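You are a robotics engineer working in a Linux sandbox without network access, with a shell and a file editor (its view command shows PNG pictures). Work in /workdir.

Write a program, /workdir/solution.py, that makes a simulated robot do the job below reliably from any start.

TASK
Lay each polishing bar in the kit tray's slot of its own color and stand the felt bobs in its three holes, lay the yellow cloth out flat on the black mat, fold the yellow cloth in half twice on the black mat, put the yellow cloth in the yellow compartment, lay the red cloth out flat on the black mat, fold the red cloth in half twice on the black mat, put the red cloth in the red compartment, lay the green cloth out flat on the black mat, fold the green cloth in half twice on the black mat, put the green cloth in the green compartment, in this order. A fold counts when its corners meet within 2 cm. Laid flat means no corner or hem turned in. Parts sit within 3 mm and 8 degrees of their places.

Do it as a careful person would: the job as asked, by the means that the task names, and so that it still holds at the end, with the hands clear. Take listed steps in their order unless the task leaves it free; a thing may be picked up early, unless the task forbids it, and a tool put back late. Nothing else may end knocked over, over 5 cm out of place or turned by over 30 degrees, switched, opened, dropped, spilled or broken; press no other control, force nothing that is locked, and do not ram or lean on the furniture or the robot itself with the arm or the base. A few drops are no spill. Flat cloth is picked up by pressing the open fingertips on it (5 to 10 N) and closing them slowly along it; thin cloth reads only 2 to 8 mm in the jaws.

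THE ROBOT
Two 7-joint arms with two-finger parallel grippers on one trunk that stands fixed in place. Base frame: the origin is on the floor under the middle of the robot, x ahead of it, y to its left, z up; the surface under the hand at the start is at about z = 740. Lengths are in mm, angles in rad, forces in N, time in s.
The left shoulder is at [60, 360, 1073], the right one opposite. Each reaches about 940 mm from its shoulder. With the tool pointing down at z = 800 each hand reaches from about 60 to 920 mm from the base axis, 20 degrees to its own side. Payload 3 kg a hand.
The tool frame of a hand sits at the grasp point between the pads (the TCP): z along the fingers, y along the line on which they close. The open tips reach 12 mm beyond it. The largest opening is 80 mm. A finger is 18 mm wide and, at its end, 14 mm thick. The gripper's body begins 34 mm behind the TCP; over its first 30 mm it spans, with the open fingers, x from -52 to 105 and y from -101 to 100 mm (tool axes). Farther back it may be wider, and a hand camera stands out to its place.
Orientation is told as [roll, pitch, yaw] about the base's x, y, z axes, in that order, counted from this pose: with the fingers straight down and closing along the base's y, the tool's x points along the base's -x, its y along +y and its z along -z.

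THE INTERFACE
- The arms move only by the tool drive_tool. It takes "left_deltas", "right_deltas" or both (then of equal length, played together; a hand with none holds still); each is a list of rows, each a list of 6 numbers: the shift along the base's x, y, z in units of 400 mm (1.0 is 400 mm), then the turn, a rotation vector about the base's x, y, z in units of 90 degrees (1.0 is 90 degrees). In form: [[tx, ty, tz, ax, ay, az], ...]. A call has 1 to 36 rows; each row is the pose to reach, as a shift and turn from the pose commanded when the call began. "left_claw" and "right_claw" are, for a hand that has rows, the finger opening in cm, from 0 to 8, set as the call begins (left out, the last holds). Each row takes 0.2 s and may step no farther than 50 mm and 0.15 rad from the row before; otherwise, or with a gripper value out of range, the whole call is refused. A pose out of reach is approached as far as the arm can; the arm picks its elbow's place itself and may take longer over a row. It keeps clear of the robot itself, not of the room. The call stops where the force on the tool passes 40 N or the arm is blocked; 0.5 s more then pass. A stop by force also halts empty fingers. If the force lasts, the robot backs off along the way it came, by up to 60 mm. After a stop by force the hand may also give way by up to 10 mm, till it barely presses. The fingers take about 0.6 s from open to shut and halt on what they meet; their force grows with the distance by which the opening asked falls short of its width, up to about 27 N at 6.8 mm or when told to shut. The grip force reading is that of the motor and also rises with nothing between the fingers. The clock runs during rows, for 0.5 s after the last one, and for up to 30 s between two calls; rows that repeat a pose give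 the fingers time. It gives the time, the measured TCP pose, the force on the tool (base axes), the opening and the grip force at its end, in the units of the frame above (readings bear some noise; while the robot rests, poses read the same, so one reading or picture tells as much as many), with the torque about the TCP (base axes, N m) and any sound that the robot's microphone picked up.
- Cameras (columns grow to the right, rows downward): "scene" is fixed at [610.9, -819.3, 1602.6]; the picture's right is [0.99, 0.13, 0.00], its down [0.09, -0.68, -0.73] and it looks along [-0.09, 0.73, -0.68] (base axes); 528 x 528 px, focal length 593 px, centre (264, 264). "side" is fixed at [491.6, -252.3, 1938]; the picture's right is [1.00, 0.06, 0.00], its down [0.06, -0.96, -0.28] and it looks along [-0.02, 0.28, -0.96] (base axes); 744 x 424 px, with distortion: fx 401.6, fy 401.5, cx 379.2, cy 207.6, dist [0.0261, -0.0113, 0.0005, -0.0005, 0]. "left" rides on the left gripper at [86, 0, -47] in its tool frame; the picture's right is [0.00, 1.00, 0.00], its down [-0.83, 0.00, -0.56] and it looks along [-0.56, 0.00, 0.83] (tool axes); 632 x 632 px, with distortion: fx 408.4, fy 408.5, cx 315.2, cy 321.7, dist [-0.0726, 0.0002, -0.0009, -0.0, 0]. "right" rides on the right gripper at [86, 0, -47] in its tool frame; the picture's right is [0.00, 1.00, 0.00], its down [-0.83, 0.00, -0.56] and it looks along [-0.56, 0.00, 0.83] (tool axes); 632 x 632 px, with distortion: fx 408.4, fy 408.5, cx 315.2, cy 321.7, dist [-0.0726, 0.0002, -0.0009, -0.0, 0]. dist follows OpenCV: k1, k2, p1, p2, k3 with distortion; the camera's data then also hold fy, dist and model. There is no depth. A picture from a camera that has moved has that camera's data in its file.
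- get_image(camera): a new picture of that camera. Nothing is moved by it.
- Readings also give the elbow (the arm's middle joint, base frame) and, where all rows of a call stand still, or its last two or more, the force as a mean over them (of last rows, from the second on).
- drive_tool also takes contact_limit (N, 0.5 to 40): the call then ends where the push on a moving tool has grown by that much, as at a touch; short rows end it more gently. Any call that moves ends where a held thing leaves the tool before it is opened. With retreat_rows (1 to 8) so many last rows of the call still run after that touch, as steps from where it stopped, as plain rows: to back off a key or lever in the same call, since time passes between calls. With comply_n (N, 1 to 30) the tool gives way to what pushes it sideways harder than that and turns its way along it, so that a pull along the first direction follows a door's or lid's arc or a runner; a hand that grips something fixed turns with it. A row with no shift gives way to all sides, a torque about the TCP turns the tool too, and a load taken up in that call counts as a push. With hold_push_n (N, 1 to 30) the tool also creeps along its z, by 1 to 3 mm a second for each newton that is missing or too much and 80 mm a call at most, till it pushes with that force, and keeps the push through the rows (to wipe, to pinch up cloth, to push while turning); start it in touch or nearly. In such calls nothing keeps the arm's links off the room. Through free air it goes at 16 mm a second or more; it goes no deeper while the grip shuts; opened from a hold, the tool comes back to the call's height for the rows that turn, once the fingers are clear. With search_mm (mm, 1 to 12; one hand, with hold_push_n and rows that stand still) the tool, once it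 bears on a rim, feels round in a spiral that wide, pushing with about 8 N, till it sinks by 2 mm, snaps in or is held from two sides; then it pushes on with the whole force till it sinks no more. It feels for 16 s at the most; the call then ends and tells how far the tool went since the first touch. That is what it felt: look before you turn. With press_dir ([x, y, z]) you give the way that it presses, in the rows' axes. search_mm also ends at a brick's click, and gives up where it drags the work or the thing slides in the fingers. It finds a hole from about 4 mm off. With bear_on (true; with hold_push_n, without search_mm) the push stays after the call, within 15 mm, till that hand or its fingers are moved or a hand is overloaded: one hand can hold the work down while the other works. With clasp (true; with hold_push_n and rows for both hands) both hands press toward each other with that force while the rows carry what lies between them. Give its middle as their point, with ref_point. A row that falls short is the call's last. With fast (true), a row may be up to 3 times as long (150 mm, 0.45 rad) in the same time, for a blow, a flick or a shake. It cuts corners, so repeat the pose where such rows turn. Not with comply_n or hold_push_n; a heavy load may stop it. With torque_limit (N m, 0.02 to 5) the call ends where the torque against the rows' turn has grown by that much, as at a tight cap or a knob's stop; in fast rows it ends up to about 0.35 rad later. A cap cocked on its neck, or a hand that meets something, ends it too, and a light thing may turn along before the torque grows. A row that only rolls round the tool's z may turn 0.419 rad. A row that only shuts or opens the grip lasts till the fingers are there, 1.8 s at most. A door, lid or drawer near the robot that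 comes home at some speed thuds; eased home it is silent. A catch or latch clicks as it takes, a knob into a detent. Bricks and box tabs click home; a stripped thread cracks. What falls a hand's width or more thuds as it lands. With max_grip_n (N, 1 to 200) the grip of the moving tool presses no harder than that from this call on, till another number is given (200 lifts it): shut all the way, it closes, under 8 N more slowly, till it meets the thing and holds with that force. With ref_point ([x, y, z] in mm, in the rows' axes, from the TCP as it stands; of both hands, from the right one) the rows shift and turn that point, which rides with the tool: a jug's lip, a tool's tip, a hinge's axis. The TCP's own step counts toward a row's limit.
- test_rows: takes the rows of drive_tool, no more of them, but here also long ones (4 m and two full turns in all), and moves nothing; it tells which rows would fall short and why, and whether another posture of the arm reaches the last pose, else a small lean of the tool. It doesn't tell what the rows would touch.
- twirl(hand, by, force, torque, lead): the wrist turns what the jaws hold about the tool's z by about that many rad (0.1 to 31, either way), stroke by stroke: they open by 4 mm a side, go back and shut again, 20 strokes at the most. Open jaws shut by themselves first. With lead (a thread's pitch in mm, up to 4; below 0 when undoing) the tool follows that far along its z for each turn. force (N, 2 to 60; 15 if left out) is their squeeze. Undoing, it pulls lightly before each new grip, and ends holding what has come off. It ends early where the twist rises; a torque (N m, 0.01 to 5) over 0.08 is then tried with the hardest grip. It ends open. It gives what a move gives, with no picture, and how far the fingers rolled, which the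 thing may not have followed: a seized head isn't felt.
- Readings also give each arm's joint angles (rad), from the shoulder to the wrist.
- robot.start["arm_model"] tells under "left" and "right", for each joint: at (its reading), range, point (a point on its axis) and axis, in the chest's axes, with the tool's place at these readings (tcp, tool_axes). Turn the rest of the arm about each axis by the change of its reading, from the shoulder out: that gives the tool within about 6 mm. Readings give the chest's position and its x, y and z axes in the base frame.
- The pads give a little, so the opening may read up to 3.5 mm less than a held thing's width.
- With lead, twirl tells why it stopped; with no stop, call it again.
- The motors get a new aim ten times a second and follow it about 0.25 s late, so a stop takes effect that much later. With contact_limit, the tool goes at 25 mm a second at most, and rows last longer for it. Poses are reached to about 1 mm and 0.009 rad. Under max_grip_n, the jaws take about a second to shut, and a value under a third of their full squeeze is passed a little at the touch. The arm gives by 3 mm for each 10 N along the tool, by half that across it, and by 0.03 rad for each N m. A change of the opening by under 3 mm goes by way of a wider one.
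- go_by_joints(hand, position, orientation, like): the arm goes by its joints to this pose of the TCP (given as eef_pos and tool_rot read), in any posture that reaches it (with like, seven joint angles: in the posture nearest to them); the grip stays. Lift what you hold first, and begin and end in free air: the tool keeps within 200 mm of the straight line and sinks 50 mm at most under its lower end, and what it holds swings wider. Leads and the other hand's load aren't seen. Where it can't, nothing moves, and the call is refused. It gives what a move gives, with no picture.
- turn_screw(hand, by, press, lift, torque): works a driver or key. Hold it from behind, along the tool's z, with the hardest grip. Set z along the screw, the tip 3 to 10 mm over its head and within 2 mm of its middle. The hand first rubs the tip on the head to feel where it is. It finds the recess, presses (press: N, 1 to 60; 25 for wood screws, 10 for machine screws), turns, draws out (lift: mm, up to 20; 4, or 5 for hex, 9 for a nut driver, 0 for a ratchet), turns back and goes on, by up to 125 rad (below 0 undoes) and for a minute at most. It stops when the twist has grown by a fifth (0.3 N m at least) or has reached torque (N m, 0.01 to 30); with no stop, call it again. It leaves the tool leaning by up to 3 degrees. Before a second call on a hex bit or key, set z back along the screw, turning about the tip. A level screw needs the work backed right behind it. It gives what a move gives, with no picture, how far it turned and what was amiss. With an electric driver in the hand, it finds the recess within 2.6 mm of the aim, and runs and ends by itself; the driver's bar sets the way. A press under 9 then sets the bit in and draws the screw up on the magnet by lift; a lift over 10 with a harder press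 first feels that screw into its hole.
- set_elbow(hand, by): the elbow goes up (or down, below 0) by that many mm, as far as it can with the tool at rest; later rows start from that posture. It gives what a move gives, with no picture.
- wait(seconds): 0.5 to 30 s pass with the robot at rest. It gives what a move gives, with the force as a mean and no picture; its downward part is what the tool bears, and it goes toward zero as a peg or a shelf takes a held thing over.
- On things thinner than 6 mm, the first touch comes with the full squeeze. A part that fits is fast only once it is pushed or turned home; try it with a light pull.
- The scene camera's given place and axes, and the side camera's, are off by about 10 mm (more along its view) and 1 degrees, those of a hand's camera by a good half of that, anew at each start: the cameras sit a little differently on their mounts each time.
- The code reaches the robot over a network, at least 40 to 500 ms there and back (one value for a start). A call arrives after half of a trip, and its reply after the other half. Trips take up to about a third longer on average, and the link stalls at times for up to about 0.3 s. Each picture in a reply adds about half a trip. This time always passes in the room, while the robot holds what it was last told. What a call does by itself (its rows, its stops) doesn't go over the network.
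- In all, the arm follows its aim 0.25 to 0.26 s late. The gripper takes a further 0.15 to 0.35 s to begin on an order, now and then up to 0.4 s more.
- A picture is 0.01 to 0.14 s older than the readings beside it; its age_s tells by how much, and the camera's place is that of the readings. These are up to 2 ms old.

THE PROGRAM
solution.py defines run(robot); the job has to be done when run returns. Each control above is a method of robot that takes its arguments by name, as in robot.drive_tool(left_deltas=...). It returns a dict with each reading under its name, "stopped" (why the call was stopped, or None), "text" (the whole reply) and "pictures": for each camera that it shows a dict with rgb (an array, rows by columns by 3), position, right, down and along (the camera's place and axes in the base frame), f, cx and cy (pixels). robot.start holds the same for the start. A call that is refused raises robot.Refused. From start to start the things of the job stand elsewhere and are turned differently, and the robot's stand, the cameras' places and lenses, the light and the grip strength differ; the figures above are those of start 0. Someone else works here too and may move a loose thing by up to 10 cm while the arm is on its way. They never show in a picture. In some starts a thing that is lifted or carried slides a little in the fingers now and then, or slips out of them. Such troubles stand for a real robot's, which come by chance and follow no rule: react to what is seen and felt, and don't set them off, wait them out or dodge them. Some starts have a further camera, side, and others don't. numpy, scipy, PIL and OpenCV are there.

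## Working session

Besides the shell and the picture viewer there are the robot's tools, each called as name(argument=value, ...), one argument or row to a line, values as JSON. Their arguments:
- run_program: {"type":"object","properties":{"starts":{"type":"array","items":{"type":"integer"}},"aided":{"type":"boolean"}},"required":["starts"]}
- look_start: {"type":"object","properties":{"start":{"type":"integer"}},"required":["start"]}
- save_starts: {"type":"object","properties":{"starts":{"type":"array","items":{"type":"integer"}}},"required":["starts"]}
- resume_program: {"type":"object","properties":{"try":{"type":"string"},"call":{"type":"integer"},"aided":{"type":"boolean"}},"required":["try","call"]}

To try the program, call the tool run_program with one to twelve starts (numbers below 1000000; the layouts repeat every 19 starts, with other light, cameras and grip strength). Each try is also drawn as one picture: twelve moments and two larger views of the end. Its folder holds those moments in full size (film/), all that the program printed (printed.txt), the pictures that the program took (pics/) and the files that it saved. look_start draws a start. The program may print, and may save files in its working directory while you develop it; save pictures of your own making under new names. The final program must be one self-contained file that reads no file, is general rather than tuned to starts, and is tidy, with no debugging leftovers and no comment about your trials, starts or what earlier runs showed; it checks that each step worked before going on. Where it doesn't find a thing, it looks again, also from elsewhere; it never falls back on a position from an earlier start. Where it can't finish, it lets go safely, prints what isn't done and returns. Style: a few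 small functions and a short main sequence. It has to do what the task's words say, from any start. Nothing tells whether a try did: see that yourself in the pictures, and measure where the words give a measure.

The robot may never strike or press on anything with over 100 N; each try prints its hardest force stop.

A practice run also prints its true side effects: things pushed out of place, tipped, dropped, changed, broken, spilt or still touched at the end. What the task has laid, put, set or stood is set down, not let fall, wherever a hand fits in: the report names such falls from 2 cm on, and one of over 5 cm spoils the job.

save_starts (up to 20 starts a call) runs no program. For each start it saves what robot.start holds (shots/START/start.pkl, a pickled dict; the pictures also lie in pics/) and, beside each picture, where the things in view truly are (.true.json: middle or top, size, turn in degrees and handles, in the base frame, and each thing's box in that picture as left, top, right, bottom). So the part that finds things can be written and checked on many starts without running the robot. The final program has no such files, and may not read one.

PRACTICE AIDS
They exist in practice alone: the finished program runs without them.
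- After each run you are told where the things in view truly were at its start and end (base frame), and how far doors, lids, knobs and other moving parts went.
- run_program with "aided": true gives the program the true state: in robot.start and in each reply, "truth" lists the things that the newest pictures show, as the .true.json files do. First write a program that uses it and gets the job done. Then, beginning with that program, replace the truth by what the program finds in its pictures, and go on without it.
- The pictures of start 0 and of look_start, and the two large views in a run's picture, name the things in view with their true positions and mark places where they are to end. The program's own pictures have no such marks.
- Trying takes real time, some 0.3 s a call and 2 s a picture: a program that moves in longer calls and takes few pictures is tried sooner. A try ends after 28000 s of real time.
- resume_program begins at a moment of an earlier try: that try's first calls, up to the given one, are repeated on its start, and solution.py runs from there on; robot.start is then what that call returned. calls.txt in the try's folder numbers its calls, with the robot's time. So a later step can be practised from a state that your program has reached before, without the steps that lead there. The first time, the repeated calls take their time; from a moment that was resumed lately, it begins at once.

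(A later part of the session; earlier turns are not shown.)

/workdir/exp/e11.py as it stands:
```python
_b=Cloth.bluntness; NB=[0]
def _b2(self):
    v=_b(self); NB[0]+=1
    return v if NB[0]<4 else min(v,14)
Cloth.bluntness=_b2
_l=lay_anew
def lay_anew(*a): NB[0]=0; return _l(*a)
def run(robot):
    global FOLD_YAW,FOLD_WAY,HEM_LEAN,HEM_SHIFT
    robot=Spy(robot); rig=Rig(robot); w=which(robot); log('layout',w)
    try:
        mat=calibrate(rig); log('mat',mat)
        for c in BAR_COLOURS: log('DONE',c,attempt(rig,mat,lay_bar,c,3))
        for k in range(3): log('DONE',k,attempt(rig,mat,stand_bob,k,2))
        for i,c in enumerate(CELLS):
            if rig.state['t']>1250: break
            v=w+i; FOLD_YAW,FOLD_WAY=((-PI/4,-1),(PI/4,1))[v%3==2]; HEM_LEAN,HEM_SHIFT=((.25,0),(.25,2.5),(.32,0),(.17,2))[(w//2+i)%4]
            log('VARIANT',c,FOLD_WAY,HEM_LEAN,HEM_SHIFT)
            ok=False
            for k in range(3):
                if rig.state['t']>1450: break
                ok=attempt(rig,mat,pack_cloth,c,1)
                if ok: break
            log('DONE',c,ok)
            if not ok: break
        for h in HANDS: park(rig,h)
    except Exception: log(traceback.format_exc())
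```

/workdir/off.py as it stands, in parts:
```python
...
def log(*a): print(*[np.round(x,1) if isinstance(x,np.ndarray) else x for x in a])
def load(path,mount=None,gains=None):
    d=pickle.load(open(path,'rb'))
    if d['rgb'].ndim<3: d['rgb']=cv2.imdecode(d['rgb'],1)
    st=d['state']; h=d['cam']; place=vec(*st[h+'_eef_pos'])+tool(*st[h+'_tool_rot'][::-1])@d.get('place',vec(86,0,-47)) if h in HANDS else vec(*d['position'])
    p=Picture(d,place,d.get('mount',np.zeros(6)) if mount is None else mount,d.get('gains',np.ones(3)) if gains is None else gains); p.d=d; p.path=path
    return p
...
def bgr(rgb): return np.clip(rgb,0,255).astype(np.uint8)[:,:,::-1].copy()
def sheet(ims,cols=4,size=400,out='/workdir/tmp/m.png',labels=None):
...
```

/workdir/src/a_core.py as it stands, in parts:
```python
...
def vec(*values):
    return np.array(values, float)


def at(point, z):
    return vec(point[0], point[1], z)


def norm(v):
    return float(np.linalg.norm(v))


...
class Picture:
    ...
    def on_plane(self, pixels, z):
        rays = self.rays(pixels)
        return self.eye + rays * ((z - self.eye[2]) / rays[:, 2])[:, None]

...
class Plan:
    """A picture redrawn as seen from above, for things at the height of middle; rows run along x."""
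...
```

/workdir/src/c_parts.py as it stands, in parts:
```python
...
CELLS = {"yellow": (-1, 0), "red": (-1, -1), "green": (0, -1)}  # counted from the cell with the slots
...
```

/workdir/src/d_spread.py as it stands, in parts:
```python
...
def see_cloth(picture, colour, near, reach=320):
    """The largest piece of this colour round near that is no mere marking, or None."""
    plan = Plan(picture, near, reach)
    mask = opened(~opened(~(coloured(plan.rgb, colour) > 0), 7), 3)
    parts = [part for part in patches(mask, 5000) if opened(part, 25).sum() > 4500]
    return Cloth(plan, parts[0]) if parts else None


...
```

```bash
cd /workdir; cat tmp/st.py tmp/f2.py tmp/q2.py tmp/t1.py off.py; ls runs/024_start34 | head -20; cat tmp/mock.py
```

```text
# stowed views: st.py RUN cols size start:pic,...  (top view of compartment + next close view)
from off import *
import sys
run=sys.argv[1]; ims=[];lab=[]
for a in sys.argv[4:]:
    s,ks=a.split(':')
    for k in map(int,ks.split(',')):
        p=load(f'runs/{run}_start{s}/s{k:03d}.pkl'); c=p.on_plane([[316,322]],752)[0]
        pl=Plan(p,c,100,.4); im=bgr(pl.rgb)[::-1,::-1].copy(); ims.append(np.clip(im*(235/np.percentile(im,99)),0,255).astype(np.uint8)); lab.append(f'{s}:{k}')
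        p=load(f'runs/{run}_start{s}/s{k+1:03d}.pkl'); im=bgr(p.rgb)[100:500,116:516]; ims.append(np.clip(im*(235/np.percentile(im,99)),0,255).astype(np.uint8)); lab.append(f'{s}:{k+1}')
sheet(ims,int(sys.argv[2]),int(sys.argv[3]),labels=lab)
# fold 2 process: f2.py RUN start:F1pic ...  -> top view, close views, pinch, lifted
from off import *
import sys
run=sys.argv[1]; ims=[];lab=[]
def nm(im): return np.clip(im*(235/np.percentile(im,99)),0,255).astype(np.uint8)
for a in sys.argv[2:]:
    s,k=a.split(':'); k=int(k)
    mat=[vec(*eval(l.split()[1])) for l in open(f'runs/{run}_start{s}/log.txt') if l.startswith('mat ')][0]
    P=[]; n=k
    while True:
        p=load(f'runs/{run}_start{s}/s{n:03d}.pkl'); P.append((n,p)); n+=1
        if len(P)>1 and ('view_mat' in p.d['who'] or 'survey' in p.d['who']): break
    P=P[:2]+P[-4:]
    for i,(n,p) in enumerate(P):
        if i in(0,5): im=bgr(Plan(p,mat+2*UP,150 if i==0 else 100,.5).rgb)[::-1,::-1].copy()
        else: im=bgr(p.rgb)[20:612,20:612]
        ims.append(nm(im)); lab.append(f'{s}:{n}')
sheet(ims,6,290,labels=lab)
from off import *
import sys
# RUN cols size  start:pic,pic ...
run=sys.argv[1]; ims=[];lab=[]
for a in sys.argv[4:]:
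    s,ks=a.split(':')
    for k in ks.split(','):
        p=load('runs/%s_start%s/s%03d.pkl'%(run,s,int(k))); im=bgr(p.rgb*1.3)
        if p.d['cam']=='scene': im=cv2.resize(im[130:330,130:330],(600,600))
        ims.append(im); lab.append('%s:%s %s %s'%(s,k,p.d['cam'][0],p.d['who'][-12:]))
sheet(ims,int(sys.argv[2]),int(sys.argv[3]),labels=lab)
# top views: t1.py RUN cols size start:pic ...
import sys; sys.path.insert(0,'/workdir')
from off import *
run=sys.argv[1]; cols=int(sys.argv[2]); size=int(sys.argv[3]); ims=[];lab=[]
for a in sys.argv[4:]:
    s,ps=a.split(':')
    mat=None
    for l in open(f'/workdir/runs/{run}_start{s}/log.txt'):
        if l.startswith('mat '): mat=vec(*eval(l.split()[1])); break
    for n in ps.split(','):
        p=load(f'/workdir/runs/{run}_start{s}/s{int(n):03d}.pkl')
        pl=Plan(p,mat+2*UP,175,0.5)
        im=bgr(pl.rgb)[::-1,::-1].copy()
        im=np.clip(im.astype(float)*(230/max(np.percentile(im,99),1)),0,255).astype(np.uint8)
        ims.append(im); lab.append(f'{s}:{n}')
sheet(ims,cols,size,labels=lab)
"""offline helpers"""
import glob, pickle, os
exec(''.join(open(f).read() for f in sorted(glob.glob('/workdir/src/[a-y]_*.py'))),globals())
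def log(*a): print(*[np.round(x,1) if isinstance(x,np.ndarray) else x for x in a])
def load(path,mount=None,gains=None):
    d=pickle.load(open(path,'rb'))
    if d['rgb'].ndim<3: d['rgb']=cv2.imdecode(d['rgb'],1)
    st=d['state']; h=d['cam']; place=vec(*st[h+'_eef_pos'])+tool(*st[h+'_tool_rot'][::-1])@d.get('place',vec(86,0,-47)) if h in HANDS else vec(*d['position'])
    p=Picture(d,place,d.get('mount',np.zeros(6)) if mount is None else mount,d.get('gains',np.ones(3)) if gains is None else gains); p.d=d; p.path=path
    return p
def pics(run,who=None):
    out=[]
    for f in sorted(glob.glob(f'/workdir/runs/{run}/s[0-9]*.pkl')):
        d=pickle.load(open(f,'rb'))
        if who is None or who in d.get('who',''): out.append(load(f))
    return out
def bgr(rgb): return np.clip(rgb,0,255).astype(np.uint8)[:,:,::-1].copy()
def sheet(ims,cols=4,size=400,out='/workdir/tmp/m.png',labels=None):
    o=[]
    for i,im in enumerate(ims):
        h,w=im.shape[:2]; s=size/max(h,w); im=cv2.resize(im,(int(w*s),int(h*s)),interpolation=cv2.INTER_AREA if s<1 else cv2.INTER_CUBIC)
        c=np.zeros((size,size,3),np.uint8); c[:im.shape[0],:im.shape[1]]=im
        if labels: cv2.putText(c,str(labels[i]),(3,14),0,.5,(255,0,255),1)
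        o.append(c)
    while len(o)%cols: o.append(o[0]*0)
    cv2.imwrite(out,np.vstack([np.hstack(o[i:i+cols]) for i in range(0,len(o),cols)]))

def hsv(rgb):
    hue, saturation, value = cv2.split(cv2.cvtColor(cv2.GaussianBlur(rgb, (0, 0), 0.8), cv2.COLOR_RGB2HSV))
    return np.where(hue > 240, hue - 360, hue), saturation, value
calls.txt
film
film.png
log.txt
pics
printed.txt
s001.pkl
s002.pkl
s003.pkl
s004.pkl
s005.pkl
s006.pkl
s007.pkl
s008.pkl
s009.pkl
s010.pkl
s011.pkl
s012.pkl
s013.pkl
s014.pkl
import pickle,sys,os
src=open('/workdir/solution.py').read(); os.makedirs('/tmp/mock',exist_ok=True); os.chdir('/tmp/mock'); open('log.txt','w')
exec(compile(src,'solution.py','exec'))
import glob
class Mock:
    class Refused(Exception): pass
    def __init__(s):
        s.start=pickle.load(open(sorted(glob.glob('/workdir/shots/0/start.pkl'))[0],'rb')); s.st={k:v for k,v in s.start.items() if k!='pictures'}; s.st['text']=''; s.st['stopped']=None; s.w=2.0
    def drive_tool(s,**kw):
        st=dict(s.st)
        for h in HANDS:
            if h+'_deltas' in kw:
                R=np.array(kw[h+'_deltas'])*np.repeat([400,PI/2],3); assert 1<=len(R)<=36; P=np.vstack([np.zeros(6),R])
                assert np.linalg.norm(np.diff(P[:,:3],axis=0),axis=1).max()<=50, 'long'
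                r=Rotation.from_rotvec(P[:,3:]); assert (r[1:]*r[:-1].inv()).magnitude().max()<=.15,'turn'
                st[h+'_eef_pos']=(vec(*st[h+'_eef_pos'])+R[-1,:3]).tolist()
                ax=spin(R[-1,3:])@tool(*st[h+'_tool_rot'][::-1]); st[h+'_tool_rot']=Rotation.from_matrix(ax@np.diag([-1.,1,-1])).as_euler('xyz').tolist()
                if h+'_claw' in kw: assert 0<=kw[h+'_claw']<=8; st[h+'_width']=max(round(kw[h+'_claw']*10,1),s.w); n=len(R)
                n=len(R); h0=h
        st['stopped']='touch' if 'contact_limit' in kw else None
        if kw.get('contact_limit')==2.5 and s.w>10: st[h0+'_eef_pos'][2]+=12
        st['t']+=n*.2+.8; st['text']=' '.join('%s%s'%(h[0],np.round(st[h+'_tool_rot'],2).tolist()) for h in HANDS if h+'_deltas' in kw).replace(', ',','); s.st=st; return st
    def go_by_joints(s,hand,position,orientation,like): s.st=dict(s.st); s.st[hand+'_joint angles']=like; return s.st
    def test_rows(s,**k): return {'text':'fine'}
    def __getattr__(s,k): return lambda **kw:1/0
    def wait(s,seconds): return s.st
    def get_image(s,camera): return {'pictures':s.start['pictures']}
def rect(mid,yaw,L,W,near,reach,cell):
    class P: pass
    pl=Plan.__new__(Plan); pl.corner=near-vec(reach,reach,0); pl.cell=cell; st=np.arange(0,2*reach,cell)
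    pl.points=pl.corner+np.stack(np.meshgrid(st,st,[0.],indexing='ij'),-1)[:,:,0]; q=(pl.points-mid)@spin(UP*yaw)
    pl.rgb=np.zeros(pl.points.shape,np.float32)+100; pl.seen=np.ones(q.shape[:2],bool)
    return Cloth(pl,(np.abs(q[...,0])<L/2)&(np.abs(q[...,1])<W/2))
MAT0=vec(480,130,742.4); SH=[(0.,243,243)]
calibrate=lambda rig:MAT0.copy()
def see_cloth(p,c,near,reach=320): return rect(MAT0,*SH[0],near,reach,1.)
def see_tray(p,near): return Tray(p,{c:vec(530,-122+52*i,774) for c,i in zip(BAR_COLOURS,(-1,0,1))})
NL=[0]
def locate(rig,kinds,colour,near,wanted,what):
    NL[0]+=1; kind=kinds[NL[0]%len(kinds)]; survey(rig,kind.hand,near,lambda p,t:1,''); rig.robot._r.w=kind.width-1.5; wanted(kind,near); return [(kind,near+vec(10,10,kind.levels[0]),.1)]
Tray.filled=lambda s,k,seat:'seat_part' in [f.name for f in traceback.extract_stack()]
def lowest_tip(rig,h,c): return rig.tcp(h)-vec(0,0,310)
def wrapf(name,shape):
    f=globals()[name]
    def g(*a,**k):
        r=f(*a,**k); SH[0]=shape; return r
    globals()[name]=g
exec(open('/workdir/tmp/mock_shapes.py').read())
run(Mock())
```

```bash
cd /workdir; sed -n 126,200p runs/024_start34/log.txt | cut -c1-200; ./py tmp/q2.py 024 3 520 34:37,38,39
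```

```text
  FILLED 1
  FILLED 2
t213 stand_bob/locate/survey/travel n4 r[608.3,-125.5,1077.5] F[-1,0,0] w49.9 g0 
  pic 29 right stand_bob/locate/survey
t214 stand_bob/locate/survey/find n4 r[607.8,5.1,1079.0] F[0,0,0] w49.9 g0 
  pic 30 right stand_bob/locate/survey/find
  SEEN a felt bob 16.50 [711.7,-90.1,798.2] [711.7,-90.5,798.2] [711.7,-89.7,798.2] 0.00
  SEEN a felt bob 16.50 [687.5,-166.1,798.2] [687.3,-166.5,798.2] [687.7,-165.7,798.2] 0.18
  SEEN a felt bob 16.50 [699.5,-128.1,798.2] [699.3,-128.5,798.2] [699.7,-127.7,798.2] 0.18
t219 stand_bob/take_standing/grasp/travel n10 r[688.0,-168.7,819.9] F[-1,0,0] w26.2 g0 
t221 stand_bob/take_standing/grasp/feel_down n8 r[686.8,-165.0,785.3] F[0,-1,0] w26.2 g0 
t222 stand_bob/take_standing/grasp n1 r[687.0,-165.1,785.3] F[0,0,0] w17.2 g37 
t224 stand_bob/seat_part/lift n3 r[687.6,-165.1,846.0] F[1,-1,1] w0.1 g29 
t224 stand_bob/seat_part n11 r[687.6,-164.8,846.1] F[0,0,0] w0.1 g28 stopped in row 2 (right hand): the held thing left the tool; the commanded pose is now the measured 
TROUBLE stand_bob 0 stopped in row 2 (right hand): the held thing left the tool; the commanded pose is now the measured one
t226 recover/free_hands/lift n1 l[427.9,432.7,1075.2] F[1,0,1] w36.3 g0 r[687.5,-164.6,861.0] F[0,1,0] w0.1 g29 
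t227 recover/free_hands n1 l[427.9,432.7,1075.2] F[0,1,0] w50.1 g0 
t228 recover/free_hands/park n1 l[430.5,429.0,1060.3] F[0,0,0] w50.1 g0 
t229 recover/free_hands n1 r[687.4,-164.7,861.0] F[0,0,0] w49.6 g0 
t232 recover/free_hands/park n10 r[429.0,-431.4,1060.3] F[0,0,1] w49.6 g0 
t235 stand_bob/find_tray/survey/travel n13 r[530.4,-66.2,1070.5] F[0,0,0] w49.6 g0 
  pic 31 right stand_bob/find_tray/survey
  FILLED 0
  FILLED 1
  FILLED 2
t237 stand_bob/locate/survey/travel n4 r[609.6,-125.9,1080.1] F[0,0,0] w49.6 g0 
  pic 32 right stand_bob/locate/survey
t239 stand_bob/locate/survey/find n4 r[609.2,4.7,1079.3] F[1,1,0] w49.6 g0 
  pic 33 right stand_bob/locate/survey/find
  SEEN a felt bob 16.50 [711.3,-90.1,798.2] [711.7,-90.5,798.2] [710.9,-89.7,798.2] 0.35
  SEEN a felt bob 16.50 [698.5,-127.5,798.2] [698.9,-127.7,798.2] [698.1,-127.3,798.2] 0.36
t243 stand_bob/take_standing/grasp/travel n9 r[700.1,-130.5,819.7] F[0,0,0] w25.3 g0 
t245 stand_bob/take_standing/grasp/feel_down n8 r[698.2,-126.7,784.0] F[1,0,0] w25.3 g0 
t246 stand_bob/take_standing/grasp n1 r[698.4,-126.8,784.0] F[0,-1,0] w17.1 g37 
t248 stand_bob/seat_part/lift n3 r[697.6,-127.4,843.8] F[-1,0,0] w17.1 g38 
t250 stand_bob/seat_part n11 r[536.2,-70.1,854.1] F[0,0,0] w17.0 g37 
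  pic 34 right stand_bob/seat_part
t252 stand_bob/seat_part n3 r[607.0,-125.3,853.8] F[1,0,0] w17.0 g37 
t253 stand_bob/seat_part/lower_into n2 r[606.4,-116.7,835.0] F[0,0,0] w17.0 g37 
t255 stand_bob/seat_part/lower_into/feel_down n7 r[605.3,-116.7,811.9] F[0,0,0] w17.0 g37 stopped in row 6 (right hand): the force on the tool changed by as much as was asked; the commanded 
t256 stand_bob/seat_part/lower_into n4 r[606.3,-124.9,815.6] F[1,0,0] w17.0 g38 
t258 stand_bob/seat_part/lower_into/feel_down n6 r[606.5,-124.4,810.0] F[0,0,0] w17.0 g37 stopped in row 3 (right hand): the force on the tool changed by as much as was asked; the commanded 
  sunk -0.10 1.90
t277 stand_bob/seat_part/lower_into n2 r[606.3,-124.4,791.5] F[0,-2,8] w17.0 g37 T[8,3]  the right tool went since the first touch: [0.1, 0.3, -0.1]
  DEPTH 4 -0.10 [-0.3,-0.5,20.4]
t278 stand_bob/seat_part/release n1 r[606.2,-124.4,791.5] F[0,0,0] w26.1 g0 
t280 stand_bob/seat_part/release/lift n4 r[606.1,-125.1,857.6] F[0,0,0] w26.1 g0 
t282 stand_bob/seat_part/find_tray/survey/travel n7 r[531.9,-67.5,1070.5] F[0,0,0] w26.1 g0 
  pic 35 right stand_bob/seat_part/find_tray/survey
  FILLED 0 [-1.0,0.5,0.0]
DONE 0 True
t284 stand_bob/find_tray/survey/travel n2 r[529.7,-69.8,1069.8] F[0,0,0] w26.1 g0 
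  pic 36 right stand_bob/find_tray/survey
  FILLED 0 [-0.7,1.1,0.0]
  FILLED 1 [-2.1,-50.9,0.0]
  FILLED 2
t286 stand_bob/locate/survey/travel n4 r[609.6,-125.5,1079.2] F[0,0,0] w26.1 g0 
  pic 37 right stand_bob/locate/survey
t288 stand_bob/locate/survey/find n4 r[607.9,5.6,1078.1] F[0,0,0] w26.1 g0 
  pic 38 right stand_bob/locate/survey/find
  SEEN a felt bob 16.50 [710.5,-89.3,798.2] [710.9,-89.7,798.2] [710.1,-88.9,798.2] 0.35
  SEEN a felt bob 21 [727.3,-225.9,756.2] [726.3,-225.9,756.2] [728.3,-225.9,756.2] 0.93
t293 stand_bob/fetch_fallen/grasp/travel n12 r[727.4,-228.7,783.5] F[0,0,0] w27.9 g0 
t295 stand_bob/fetch_fallen/grasp/feel_down n8 r[727.4,-224.9,757.8] F[0,0,0] w27.9 g0 stopped in row 8 (right hand): the force on the tool changed by as much as was asked; the commanded 
t296 stand_bob/fetch_fallen/grasp n1 r[727.6,-225.0,758.9] F[0,-1,0] w16.7 g37 
  FALLEN 0 0 16.70
t302 stand_bob/fetch_fallen/set_down/travel n24 r[429.6,179.1,779.4] F[0,0,1] w16.7 g37 
t304 stand_bob/fetch_fallen/set_down/feel_down n7 r[430.3,180.4,760.8] F[0,0,0] w16.7 g37 stopped in row 6 (right hand): the force on the tool changed by as much as was asked; the commanded 
t305 stand_bob/fetch_fallen/set_down/release n1 r[430.4,180.3,760.8] F[0,-1,0] w27.9 g0 
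t306 stand_bob/fetch_fallen/set_down/release/lift n4 r[430.5,179.8,829.8] F[-1,0,0] w27.9 g0 
t310 stand_bob/set_upright/park n16 r[427.6,-428.4,1062.6] F[0,0,-1] w27.9 g0 
t312 stand_bob/set_upright/travel n8 l[429.1,147.7,938.6] F[0,0,0] w80.2 g0 
  pic 39 left stand_bob/set_upright
TROUBLE stand_bob 1 the fingers missed the bob on the mat
t313 recover/free_hands/lift n1 l[429.6,147.7,953.0] F[0,0,0] w80.2 g0 r[428.3,-429.3,1076.8] F[1,0,1] w27.9 g0 
```

View /workdir/tmp/m.png

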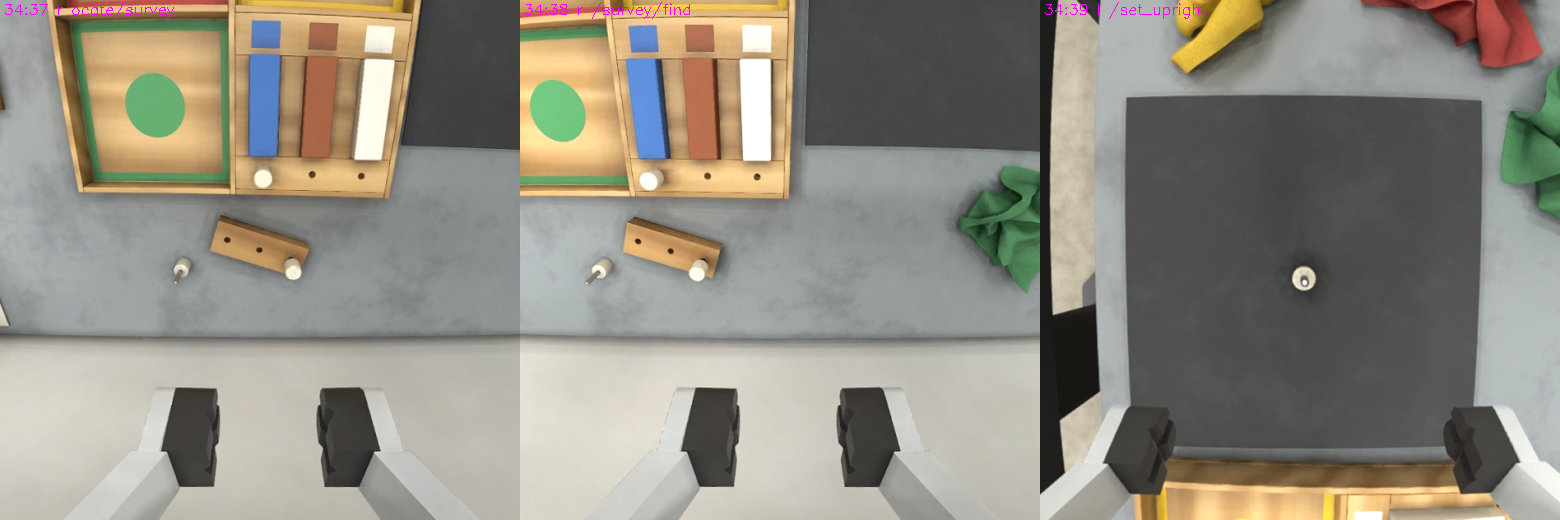

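```bash
cd /workdir; ./py tmp/f2.py 024 24:25 23:38 47:32 19:34 22:31
```

```text
(no output)
```

View /workdir/tmp/m.png

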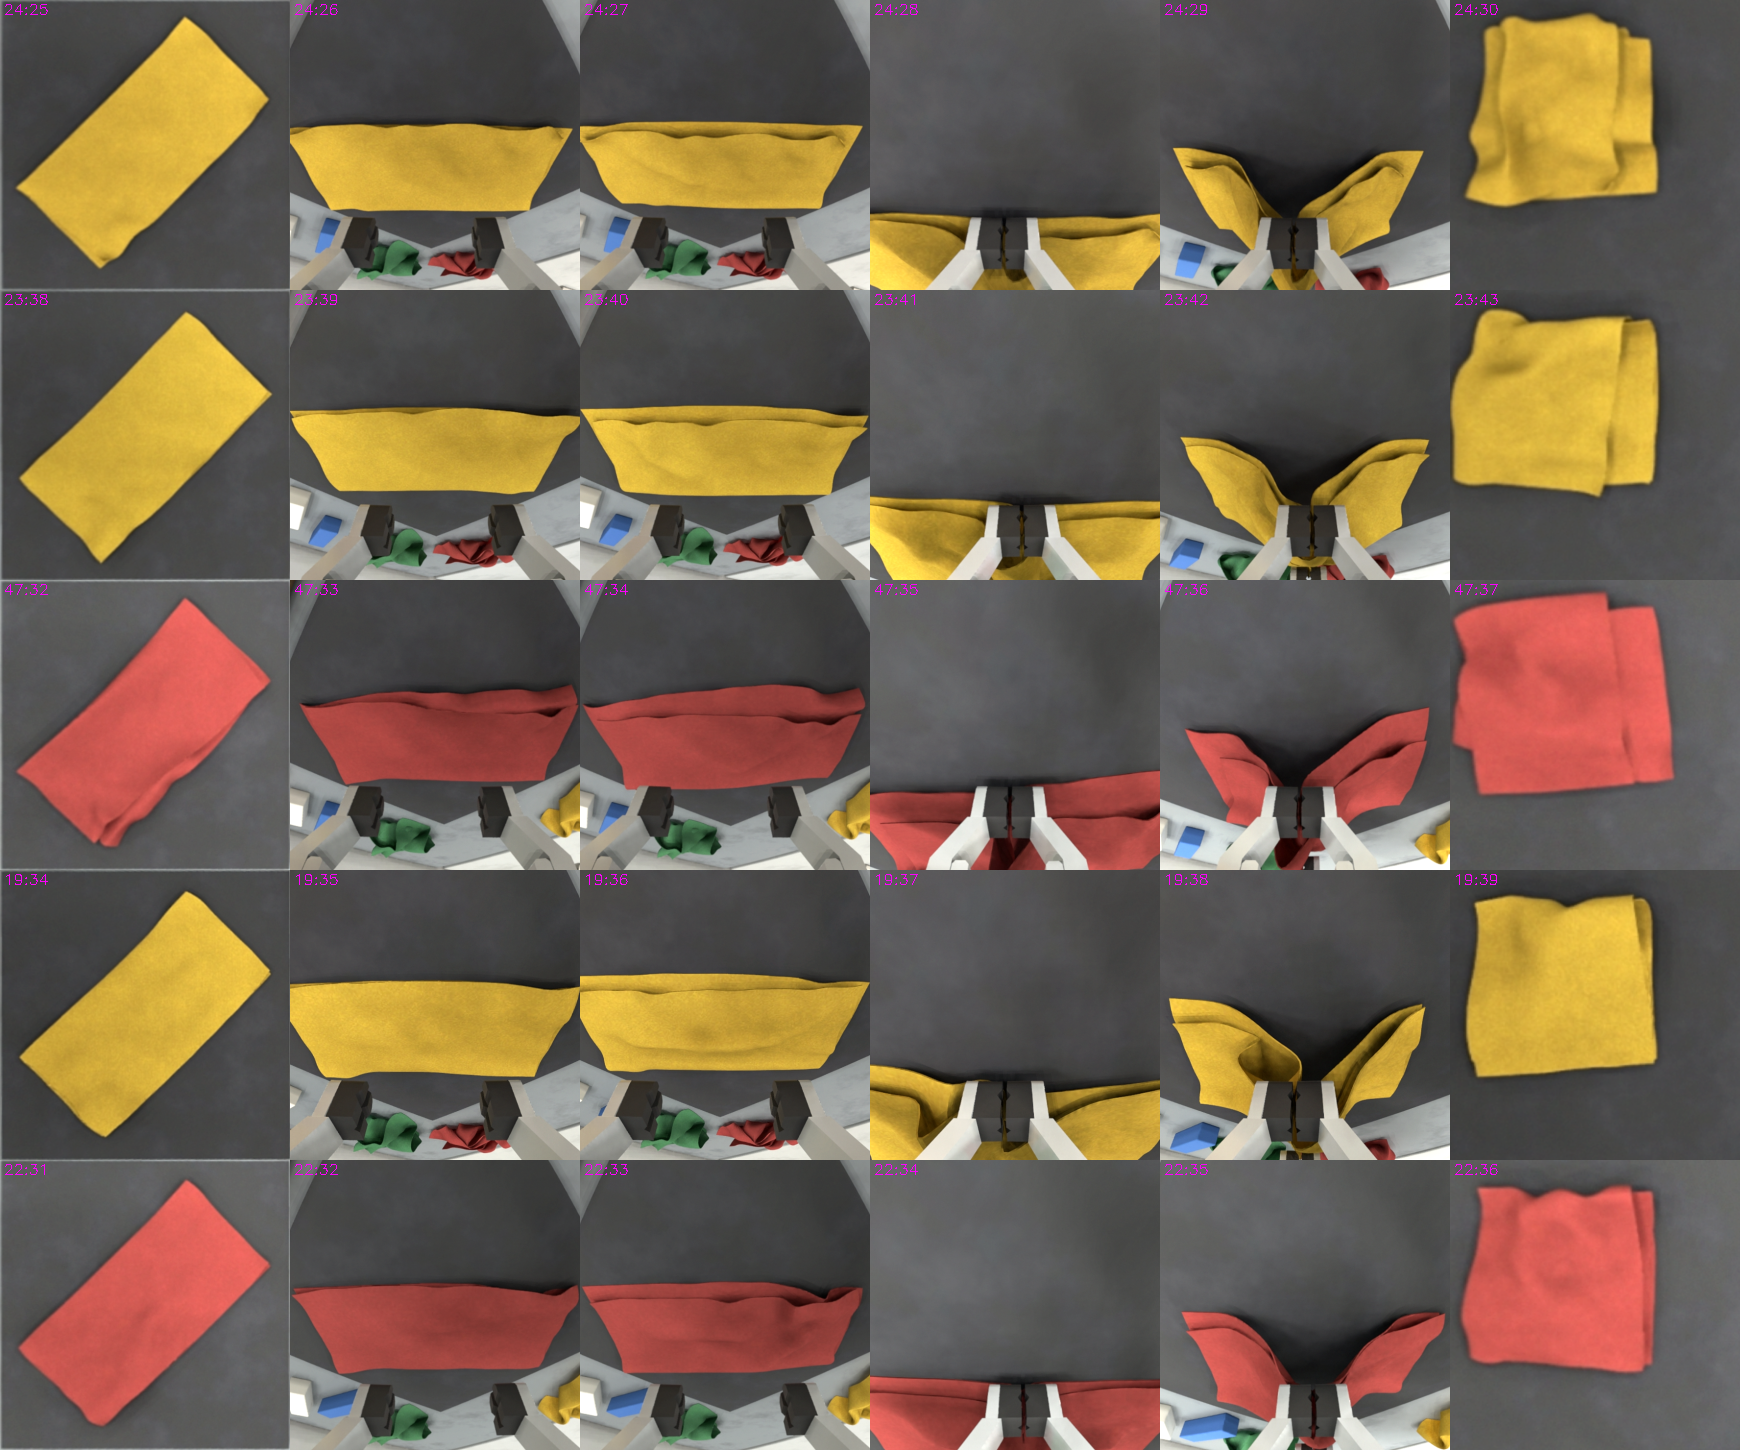

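```bash
cd /workdir; ls exp old old/*; for f in exp/e10.py exp/e11.py exp/e12.py exp/e13.py; do echo "== $f"; grep -n "VARIANT\|global\|FOOT\|BARE\|CLAMP\|LEAN" $f | cut -c1-220; done; cat old/v23/e_fold.py | sed -n 1,140p
```

```text
old/d_hang.py
old/d_spread_013.py
old/d_spread_014.py
old/d_spread_016.py
old/d_spread_018.py

exp:
e1.py
e10.py
e11.py
e12.py
e13.py
e14.py
e2.py
e3.py
e4.py
e5.py
e6.py
e7.py
e8.py
e9.py

old:
d_hang.py
d_spread_013.py
d_spread_014.py
d_spread_016.py
d_spread_018.py
v19
v20
v22
v23

old/v19:
a_core.py
b_mat.py
c_parts.py
d_spread.py

old/v20:
a_core.py
b_mat.py
c_parts.py
d_spread.py
e_fold.py
f_steps.py

old/v22:
a_core.py
b_mat.py
c_parts.py
d_spread.py
e_fold.py
f_steps.py

old/v23:
a_core.py
b_mat.py
c_parts.py
d_spread.py
e_fold.py
f_steps.py
== exp/e10.py
51:        rig.stay(R,jaws=0); log('CLAMP',op,force,thick,rig.width('right')); rig.look('right')
82:        park(rig,'right'); tab,force=((10,4),(4,4),(10,6))[w%3]; log('VARIANT',tab,force); F=1
== exp/e11.py
9:    global FOLD_YAW,FOLD_WAY,HEM_LEAN,HEM_SHIFT
17:            v=w+i; FOLD_YAW,FOLD_WAY=((-PI/4,-1),(PI/4,1))[v%3==2]; HEM_LEAN,HEM_SHIFT=((.25,0),(.25,2.5),(.32,0),(.17,2))[(w//2+i)%4]
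18:            log('VARIANT',c,FOLD_WAY,HEM_LEAN,HEM_SHIFT)
== exp/e12.py
30:    global EDGE,SKEW,OPENING,GIVE
38:            log('VARIANT',c,EDGE,OPENING,GIVE); ok=False
== exp/e13.py
32:    global BARE,FOOTING,BACK,GIVE
41:                BARE,FOOTING,BACK=((17,8,8),(17,8,0),(15,6.5,8),(19,9,12))[n%4]; GIVE=(None,12)[(n+(w>6))%2]; n+=1
42:                log('VARIANT',c,BARE,FOOTING,BACK,GIVE)


# ---------------------------------------------------------------- folding and putting away

HALF_DROP = (CLOTH - PINCH) / 2  # each half hangs this deep from a pinch on the middle line
FOLD_YAW = PI / 4  # the first fold is laid this way, so that both arms reach the second
LEAN = 0.15  # the hands lean apart by this much to stand close together
BARE, FOOTING, BACK = 17.0, 8.0, 8.0  # the upper layer is pushed back by so much, and the fingers stand on so much of the lower


def fold_once(rig, mat, colour, cloth):
    """Lift the cloth by the middles of its far and near hems and lay the two halves down as one."""
    across, points = heading(cloth.yaw(0)), {}
    for hand in HANDS:
        point, out = cloth.rim(sum(cloth.corners(SIDE[hand] * across)) / 2, SIDE[hand] * across)
        points[hand] = point - (INSET - 1) * out + 2 * np.cross(UP, across)
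    yaw = bearing(points["left"] - points["right"]) - PI / 2
    pinch(rig, {hand: (point, outward(hand, yaw, -0.1)) for hand, point in points.items()}, mat[2])
    ahead, _ = lay(rig, mat - 66 * heading(FOLD_YAW), FOLD_YAW, 1, held_span(rig) - 2, HALF_DROP, 0.1, slack=12)
    let_go(rig, HANDS, 22 * ahead)
    cloth = view_mat(rig, mat, colour)
    if not (cloth.fits(FOLD_YAW, (108, 130), (234, 261), 14) and cloth.lies_on(mat)):
        raise Trouble("the first fold is not neat")
    return cloth


def close_view(rig, colour, hem, out):
    """Where the cloth's outline passes near hem, seen from just above it."""
    travel(rig, "right", hem + 100 * UP, outward("right", bearing(out) + PI / 2, -LEAN), hem[2] + 100, jaws=PINCH, rest=2)
    cloth = see_cloth(rig.look("right"), colour, hem, 80)
    if not cloth:
        raise Trouble("the cloth is not on the mat")
    return cloth.rim(hem, out, 36)[0]


def bare_lower_hem(rig, mat, colour, hem, out):
    """Push the upper layer back from the middle of the open side; gives where the lower hem lies."""
    axes, bared = outward("right", bearing(out) + PI / 2), 0.0
    hem = close_view(rig, colour, hem, out)
    for _ in range(3):
        start, push = hem - (22 + bared) * out, BARE - bared
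        touch(rig, {"right": (start, axes)}, mat[2] + LAYER, PINCH + 12, 4)
        slide(rig, {"right": (start - push * out, axes)}, 4, 3)
        lift(rig, ["right"], 20)
        was, hem = hem, close_view(rig, colour, hem, out)
        bared += max(push - (was - hem) @ out, 0)
        log('BARED', push, (was - hem) @ out, bared)
        if bared > BARE - 4:
            break
    return hem


def sags(rig, colour, out):
    """Whether a layer hangs loose under the right hand's fingers."""
    below = rig.tcp("right") - (TIP + np.arange(15, 25))[:, None, None] * UP + np.outer(np.arange(-5, 6), np.cross(UP, out))
    share = (coloured(rig.look("right").sample(below), colour) > 0).mean()
    log('UNDER', float(share))
    return share > 0.55


def fold_again(rig, mat, colour, cloth):
    """Lift the folded cloth by the middles of its crease and of its lower hem and lay the two halves down as one."""
    out = -heading(cloth.yaw(FOLD_YAW))
    hem, out = cloth.rim(sum(cloth.corners(out)) / 2 - 2 * np.cross(UP, out), out, 50)
    crease, yaw = cloth.rim(hem - CLOTH / 2 * out, -out, 40)[0], bearing(out) + PI / 2
    hem = bare_lower_hem(rig, mat, colour, at(hem, mat[2] + LAYER / 2), out)
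    pinch(rig, {"left": (crease + 5 * out, outward("left", yaw, -LEAN)), "right": (hem + (9 - FOOTING) * out, outward("right", yaw))},
          mat[2] + LAYER / 2)
    rig.move({"left": [(rig.tcp("left") + BACK * out, None)]}, step=3, rest=1)
    peek(rig, 'C')
    rig.move({hand: [pose] for hand, pose in
              pair(at(sum(map(rig.tcp, HANDS)) / 2, mat[2] + 64), yaw, held_span(rig), LEAN).items()}, step=15, rest=1)
    if sags(rig, colour, out):
        raise Trouble("the fingers missed the lower layer")
    let_go(rig, HANDS, 22 * lay(rig, mat + vec(-45, 12, 0), 0, 1, held_span(rig), HALF_DROP, LEAN)[0])
    cloth = view_mat(rig, mat, colour)
    peek(rig, 'PACKET', cloth)
    if not cloth.is_packet():
        raise Trouble("the second fold is not neat")
    return cloth


OPENING, THICK, GIVE = 54.0, 5.6, 12.0


def clamp_crease(rig, mat, cloth, force=10):
    """Close the right hand over the packet's far crease, the finger on top standing still; tells if all layers are held."""
    ahead, opening, thick = heading(cloth.yaw(0)), OPENING, THICK
    edge, out = cloth.rim(sum(cloth.corners(ahead)) / 2, ahead)
    first, across = edge - (opening / 2 - 4) * out, np.cross(UP, out)

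    def pose(gap):
        roll = spin(min(thick / (gap + 14), 0.2) * across)
        return at(first - (opening - max(gap, 8)) / 2 * out, rig.tcp("right")[2]), roll @ outward("right", bearing(out))

    touch(rig, {"right": pose(opening)}, mat[2] + 1, opening, force)
    for _ in range(4):
        lever = -1000 * vec(*rig.state["right_ft_torque"]) @ across / force
        log('LEVER', thick, lever)
        if GIVE is None or abs(lever + GIVE) < 12:
            break
        thick -= 0.6 * np.sign(lever + GIVE)
        rig.follow({"right": [pose(opening)]}, rest=3, hold_push_n=force)
    for gap in np.linspace(opening, 0, 8)[1:]:
        rig.follow({"right": [pose(gap)]}, step=2.5, jaws=gap, hold_push_n=force)
    rig.stay(["right"], jaws=0)
    peek(rig, 'C')
    log('CLAMP', rig.width('right'))
    if rig.width("right") > 4.2:
        return True
    lift(rig, ["right"], 8)
    let_go(rig, ["right"], 22 * out)
    return False


def put_away(rig, mat, colour, cloth):
    """Lift the packet by its crease and lay it into its compartment."""
    floor = find_tray(rig, "right", mat).floors[colour]
    for _ in range(3):
        if clamp_crease(rig, mat, cloth):
            break
        cloth = view_mat(rig, mat, colour)
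    else:
        raise Trouble("the fingers missed the folded cloth")
    depth, tail = 122 - OPENING + 6, floor - vec(70, 0, 0)
    lift(rig, ["right"], 25)
    high = rig.tcp("right") + vec(-40, 0, depth + 60)
    rig.move({"right": [(high, outward("right"))]}, step=25, ease=True, rest=2)
    peek(rig, 'HANG')
    if rig.width("right") < 3:
        raise Trouble("the folded cloth slipped out of the fingers")
    rig.move({"right": [(at(tail, high[2]), None)]}, step=25, ease=True, rest=2)
    rig.move({"right": [(tail + vec(0, 0, depth + TIP), None), (tail + vec(depth - 14, 0, 48), None),
                        (tail + vec(depth + 14, 0, 26), None)]}, step=15, ease=True)
    let_go(rig, ["right"], vec(16, 0, 0))
    rig.go("right", *rig.viewpoint("right", floor, 330, tool(0, 0.55)), jaws=80, rest=1)
    plan = Plan(rig.look("right"), floor + 6 * UP, 100)
    parts = patches(opened(coloured(plan.rgb, colour) > 0, 17), 8000)
    peek(rig, 'STOWED', parts and Cloth(plan, parts[0]))
    if not parts:
```

```bash
cd /workdir; cat > tmp/pk.py <<'E'
# list packet / stowed pictures
import glob,re,sys,pickle
out=[]
for f in sorted(glob.glob('/workdir/runs/02[1-9]_start*/log.txt')):
    L=open(f).read().split('\n'); d=f.rsplit('/',1)[0]; last=None
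    for i,l in enumerate(L):
        m=re.match(r'  pic (\d+) \w+ (.*)',l)
        if m:
            n=int(m[1])
            if m[2].endswith('fold_again/view_mat'): out.append(('P',d,n))
            if m[2].endswith('put_away') and L[i+1].startswith('STOWED'): out.append(('S',d,n))
pickle.dump(out,open('/workdir/tmp/pk.pkl','wb'))
for k in 'PS': print(k,' '.join('%s:%d'%(d[-11:].replace('start','').strip('/'),n) for t,d,n in out if t==k))
E
python3 tmp/pk.py; cat > tmp/pv.py <<'E'
from off import *
import sys
A=[a for a in pickle.load(open('tmp/pk.pkl','rb')) if a[0]==sys.argv[1]][int(sys.argv[2]):int(sys.argv[3])]
ims=[];lab=[]
def nm(im): return np.clip(im*(235/np.percentile(im,99)),0,255).astype(np.uint8)
for t,d,n in A:
    p=load(f'{d}/s{n:03d}.pkl'); mat=[vec(*eval(l.split()[1])) for l in open(d+'/log.txt') if l.startswith('mat ')][0]
    z=mat[2]+4 if t=='P' else mat[2]+8
    near=mat if t=='P' else p.on_plane([[316,322]],z)[0]
    cs=[c for c in (see_cloth(p,col,at(near,z),95 if t=='S' else 150) for col in CELLS) if c]
    if not cs: continue
    c=min(cs,key=lambda c:norm(c.middle-near))
    for k in (0,1):
        q=load(f'{d}/s{n+k:03d}.pkl')
        ims.append(nm(bgr(Plan(q,c.middle,85,.4).rgb)[::-1,::-1].copy())); lab.append('%s:%d'%(d[-11:].replace('start','').strip('/'),n+k))
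sheet(ims,8,240,labels=lab)
E
./py tmp/pv.py P 0 100
```

```text
P 021_43:69 022_17:27 022_17:63 023_1:27 023_15:47 023_17:48 023_5:37 023_7:42 023_8:27 024_19:39 024_20:49 024_21:42 024_22:36 024_23:43 024_24:30 024_24:53 024_30:63 024_36:27 024_45:29 024_47:37
S 024_19:44 024_20:54 024_21:47 024_22:41 024_23:48 024_24:35 024_24:58 024_30:68 024_36:32 024_45:34
```

View /workdir/tmp/m.png

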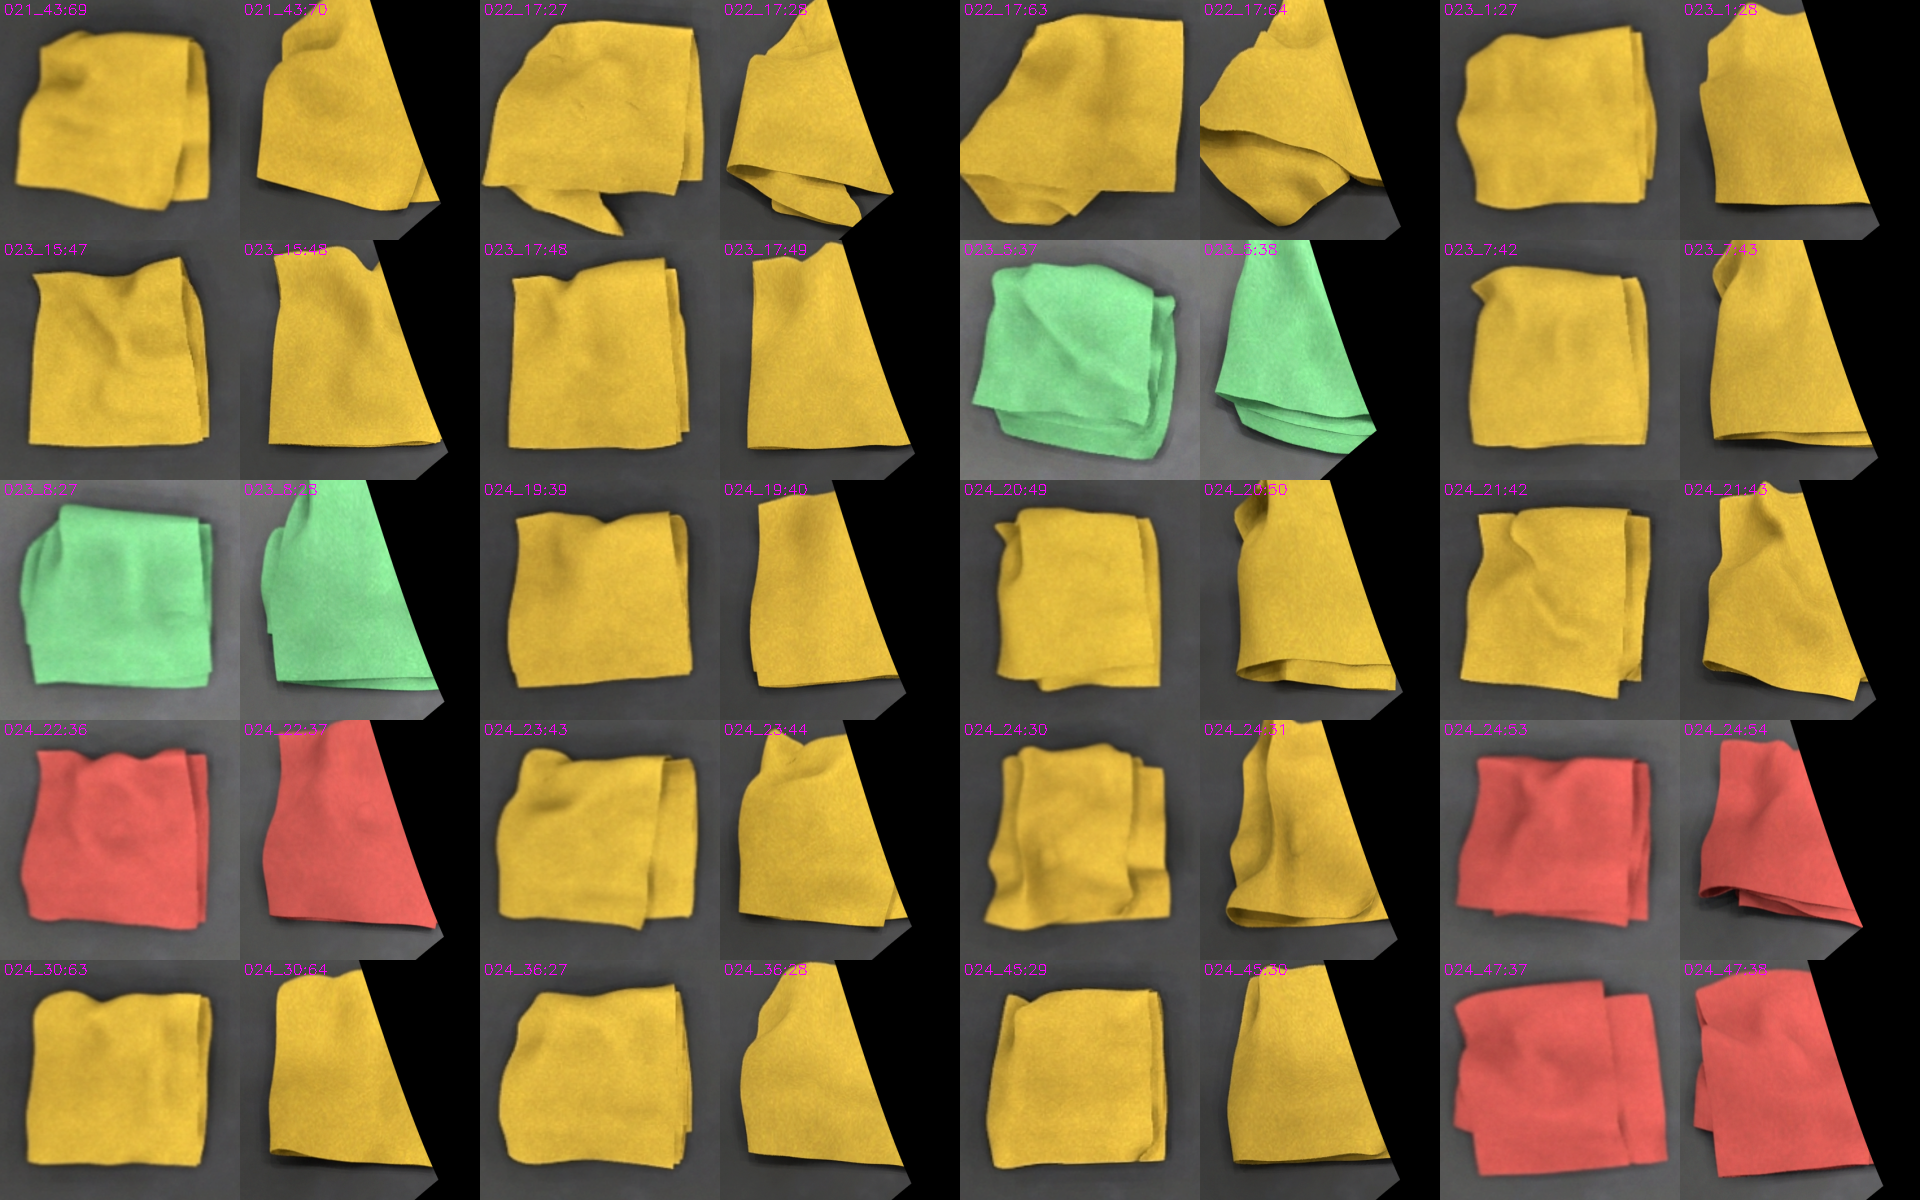

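```bash
cd /workdir; sed -i 's/sheet(ims,8,240/sheet(ims,int(sys.argv[4]) if len(sys.argv)>4 else 8,int(sys.argv[5]) if len(sys.argv)>5 else 240/' tmp/pv.py; ./py tmp/pv.py S 0 100 6 320
```

```text
(no output)
```

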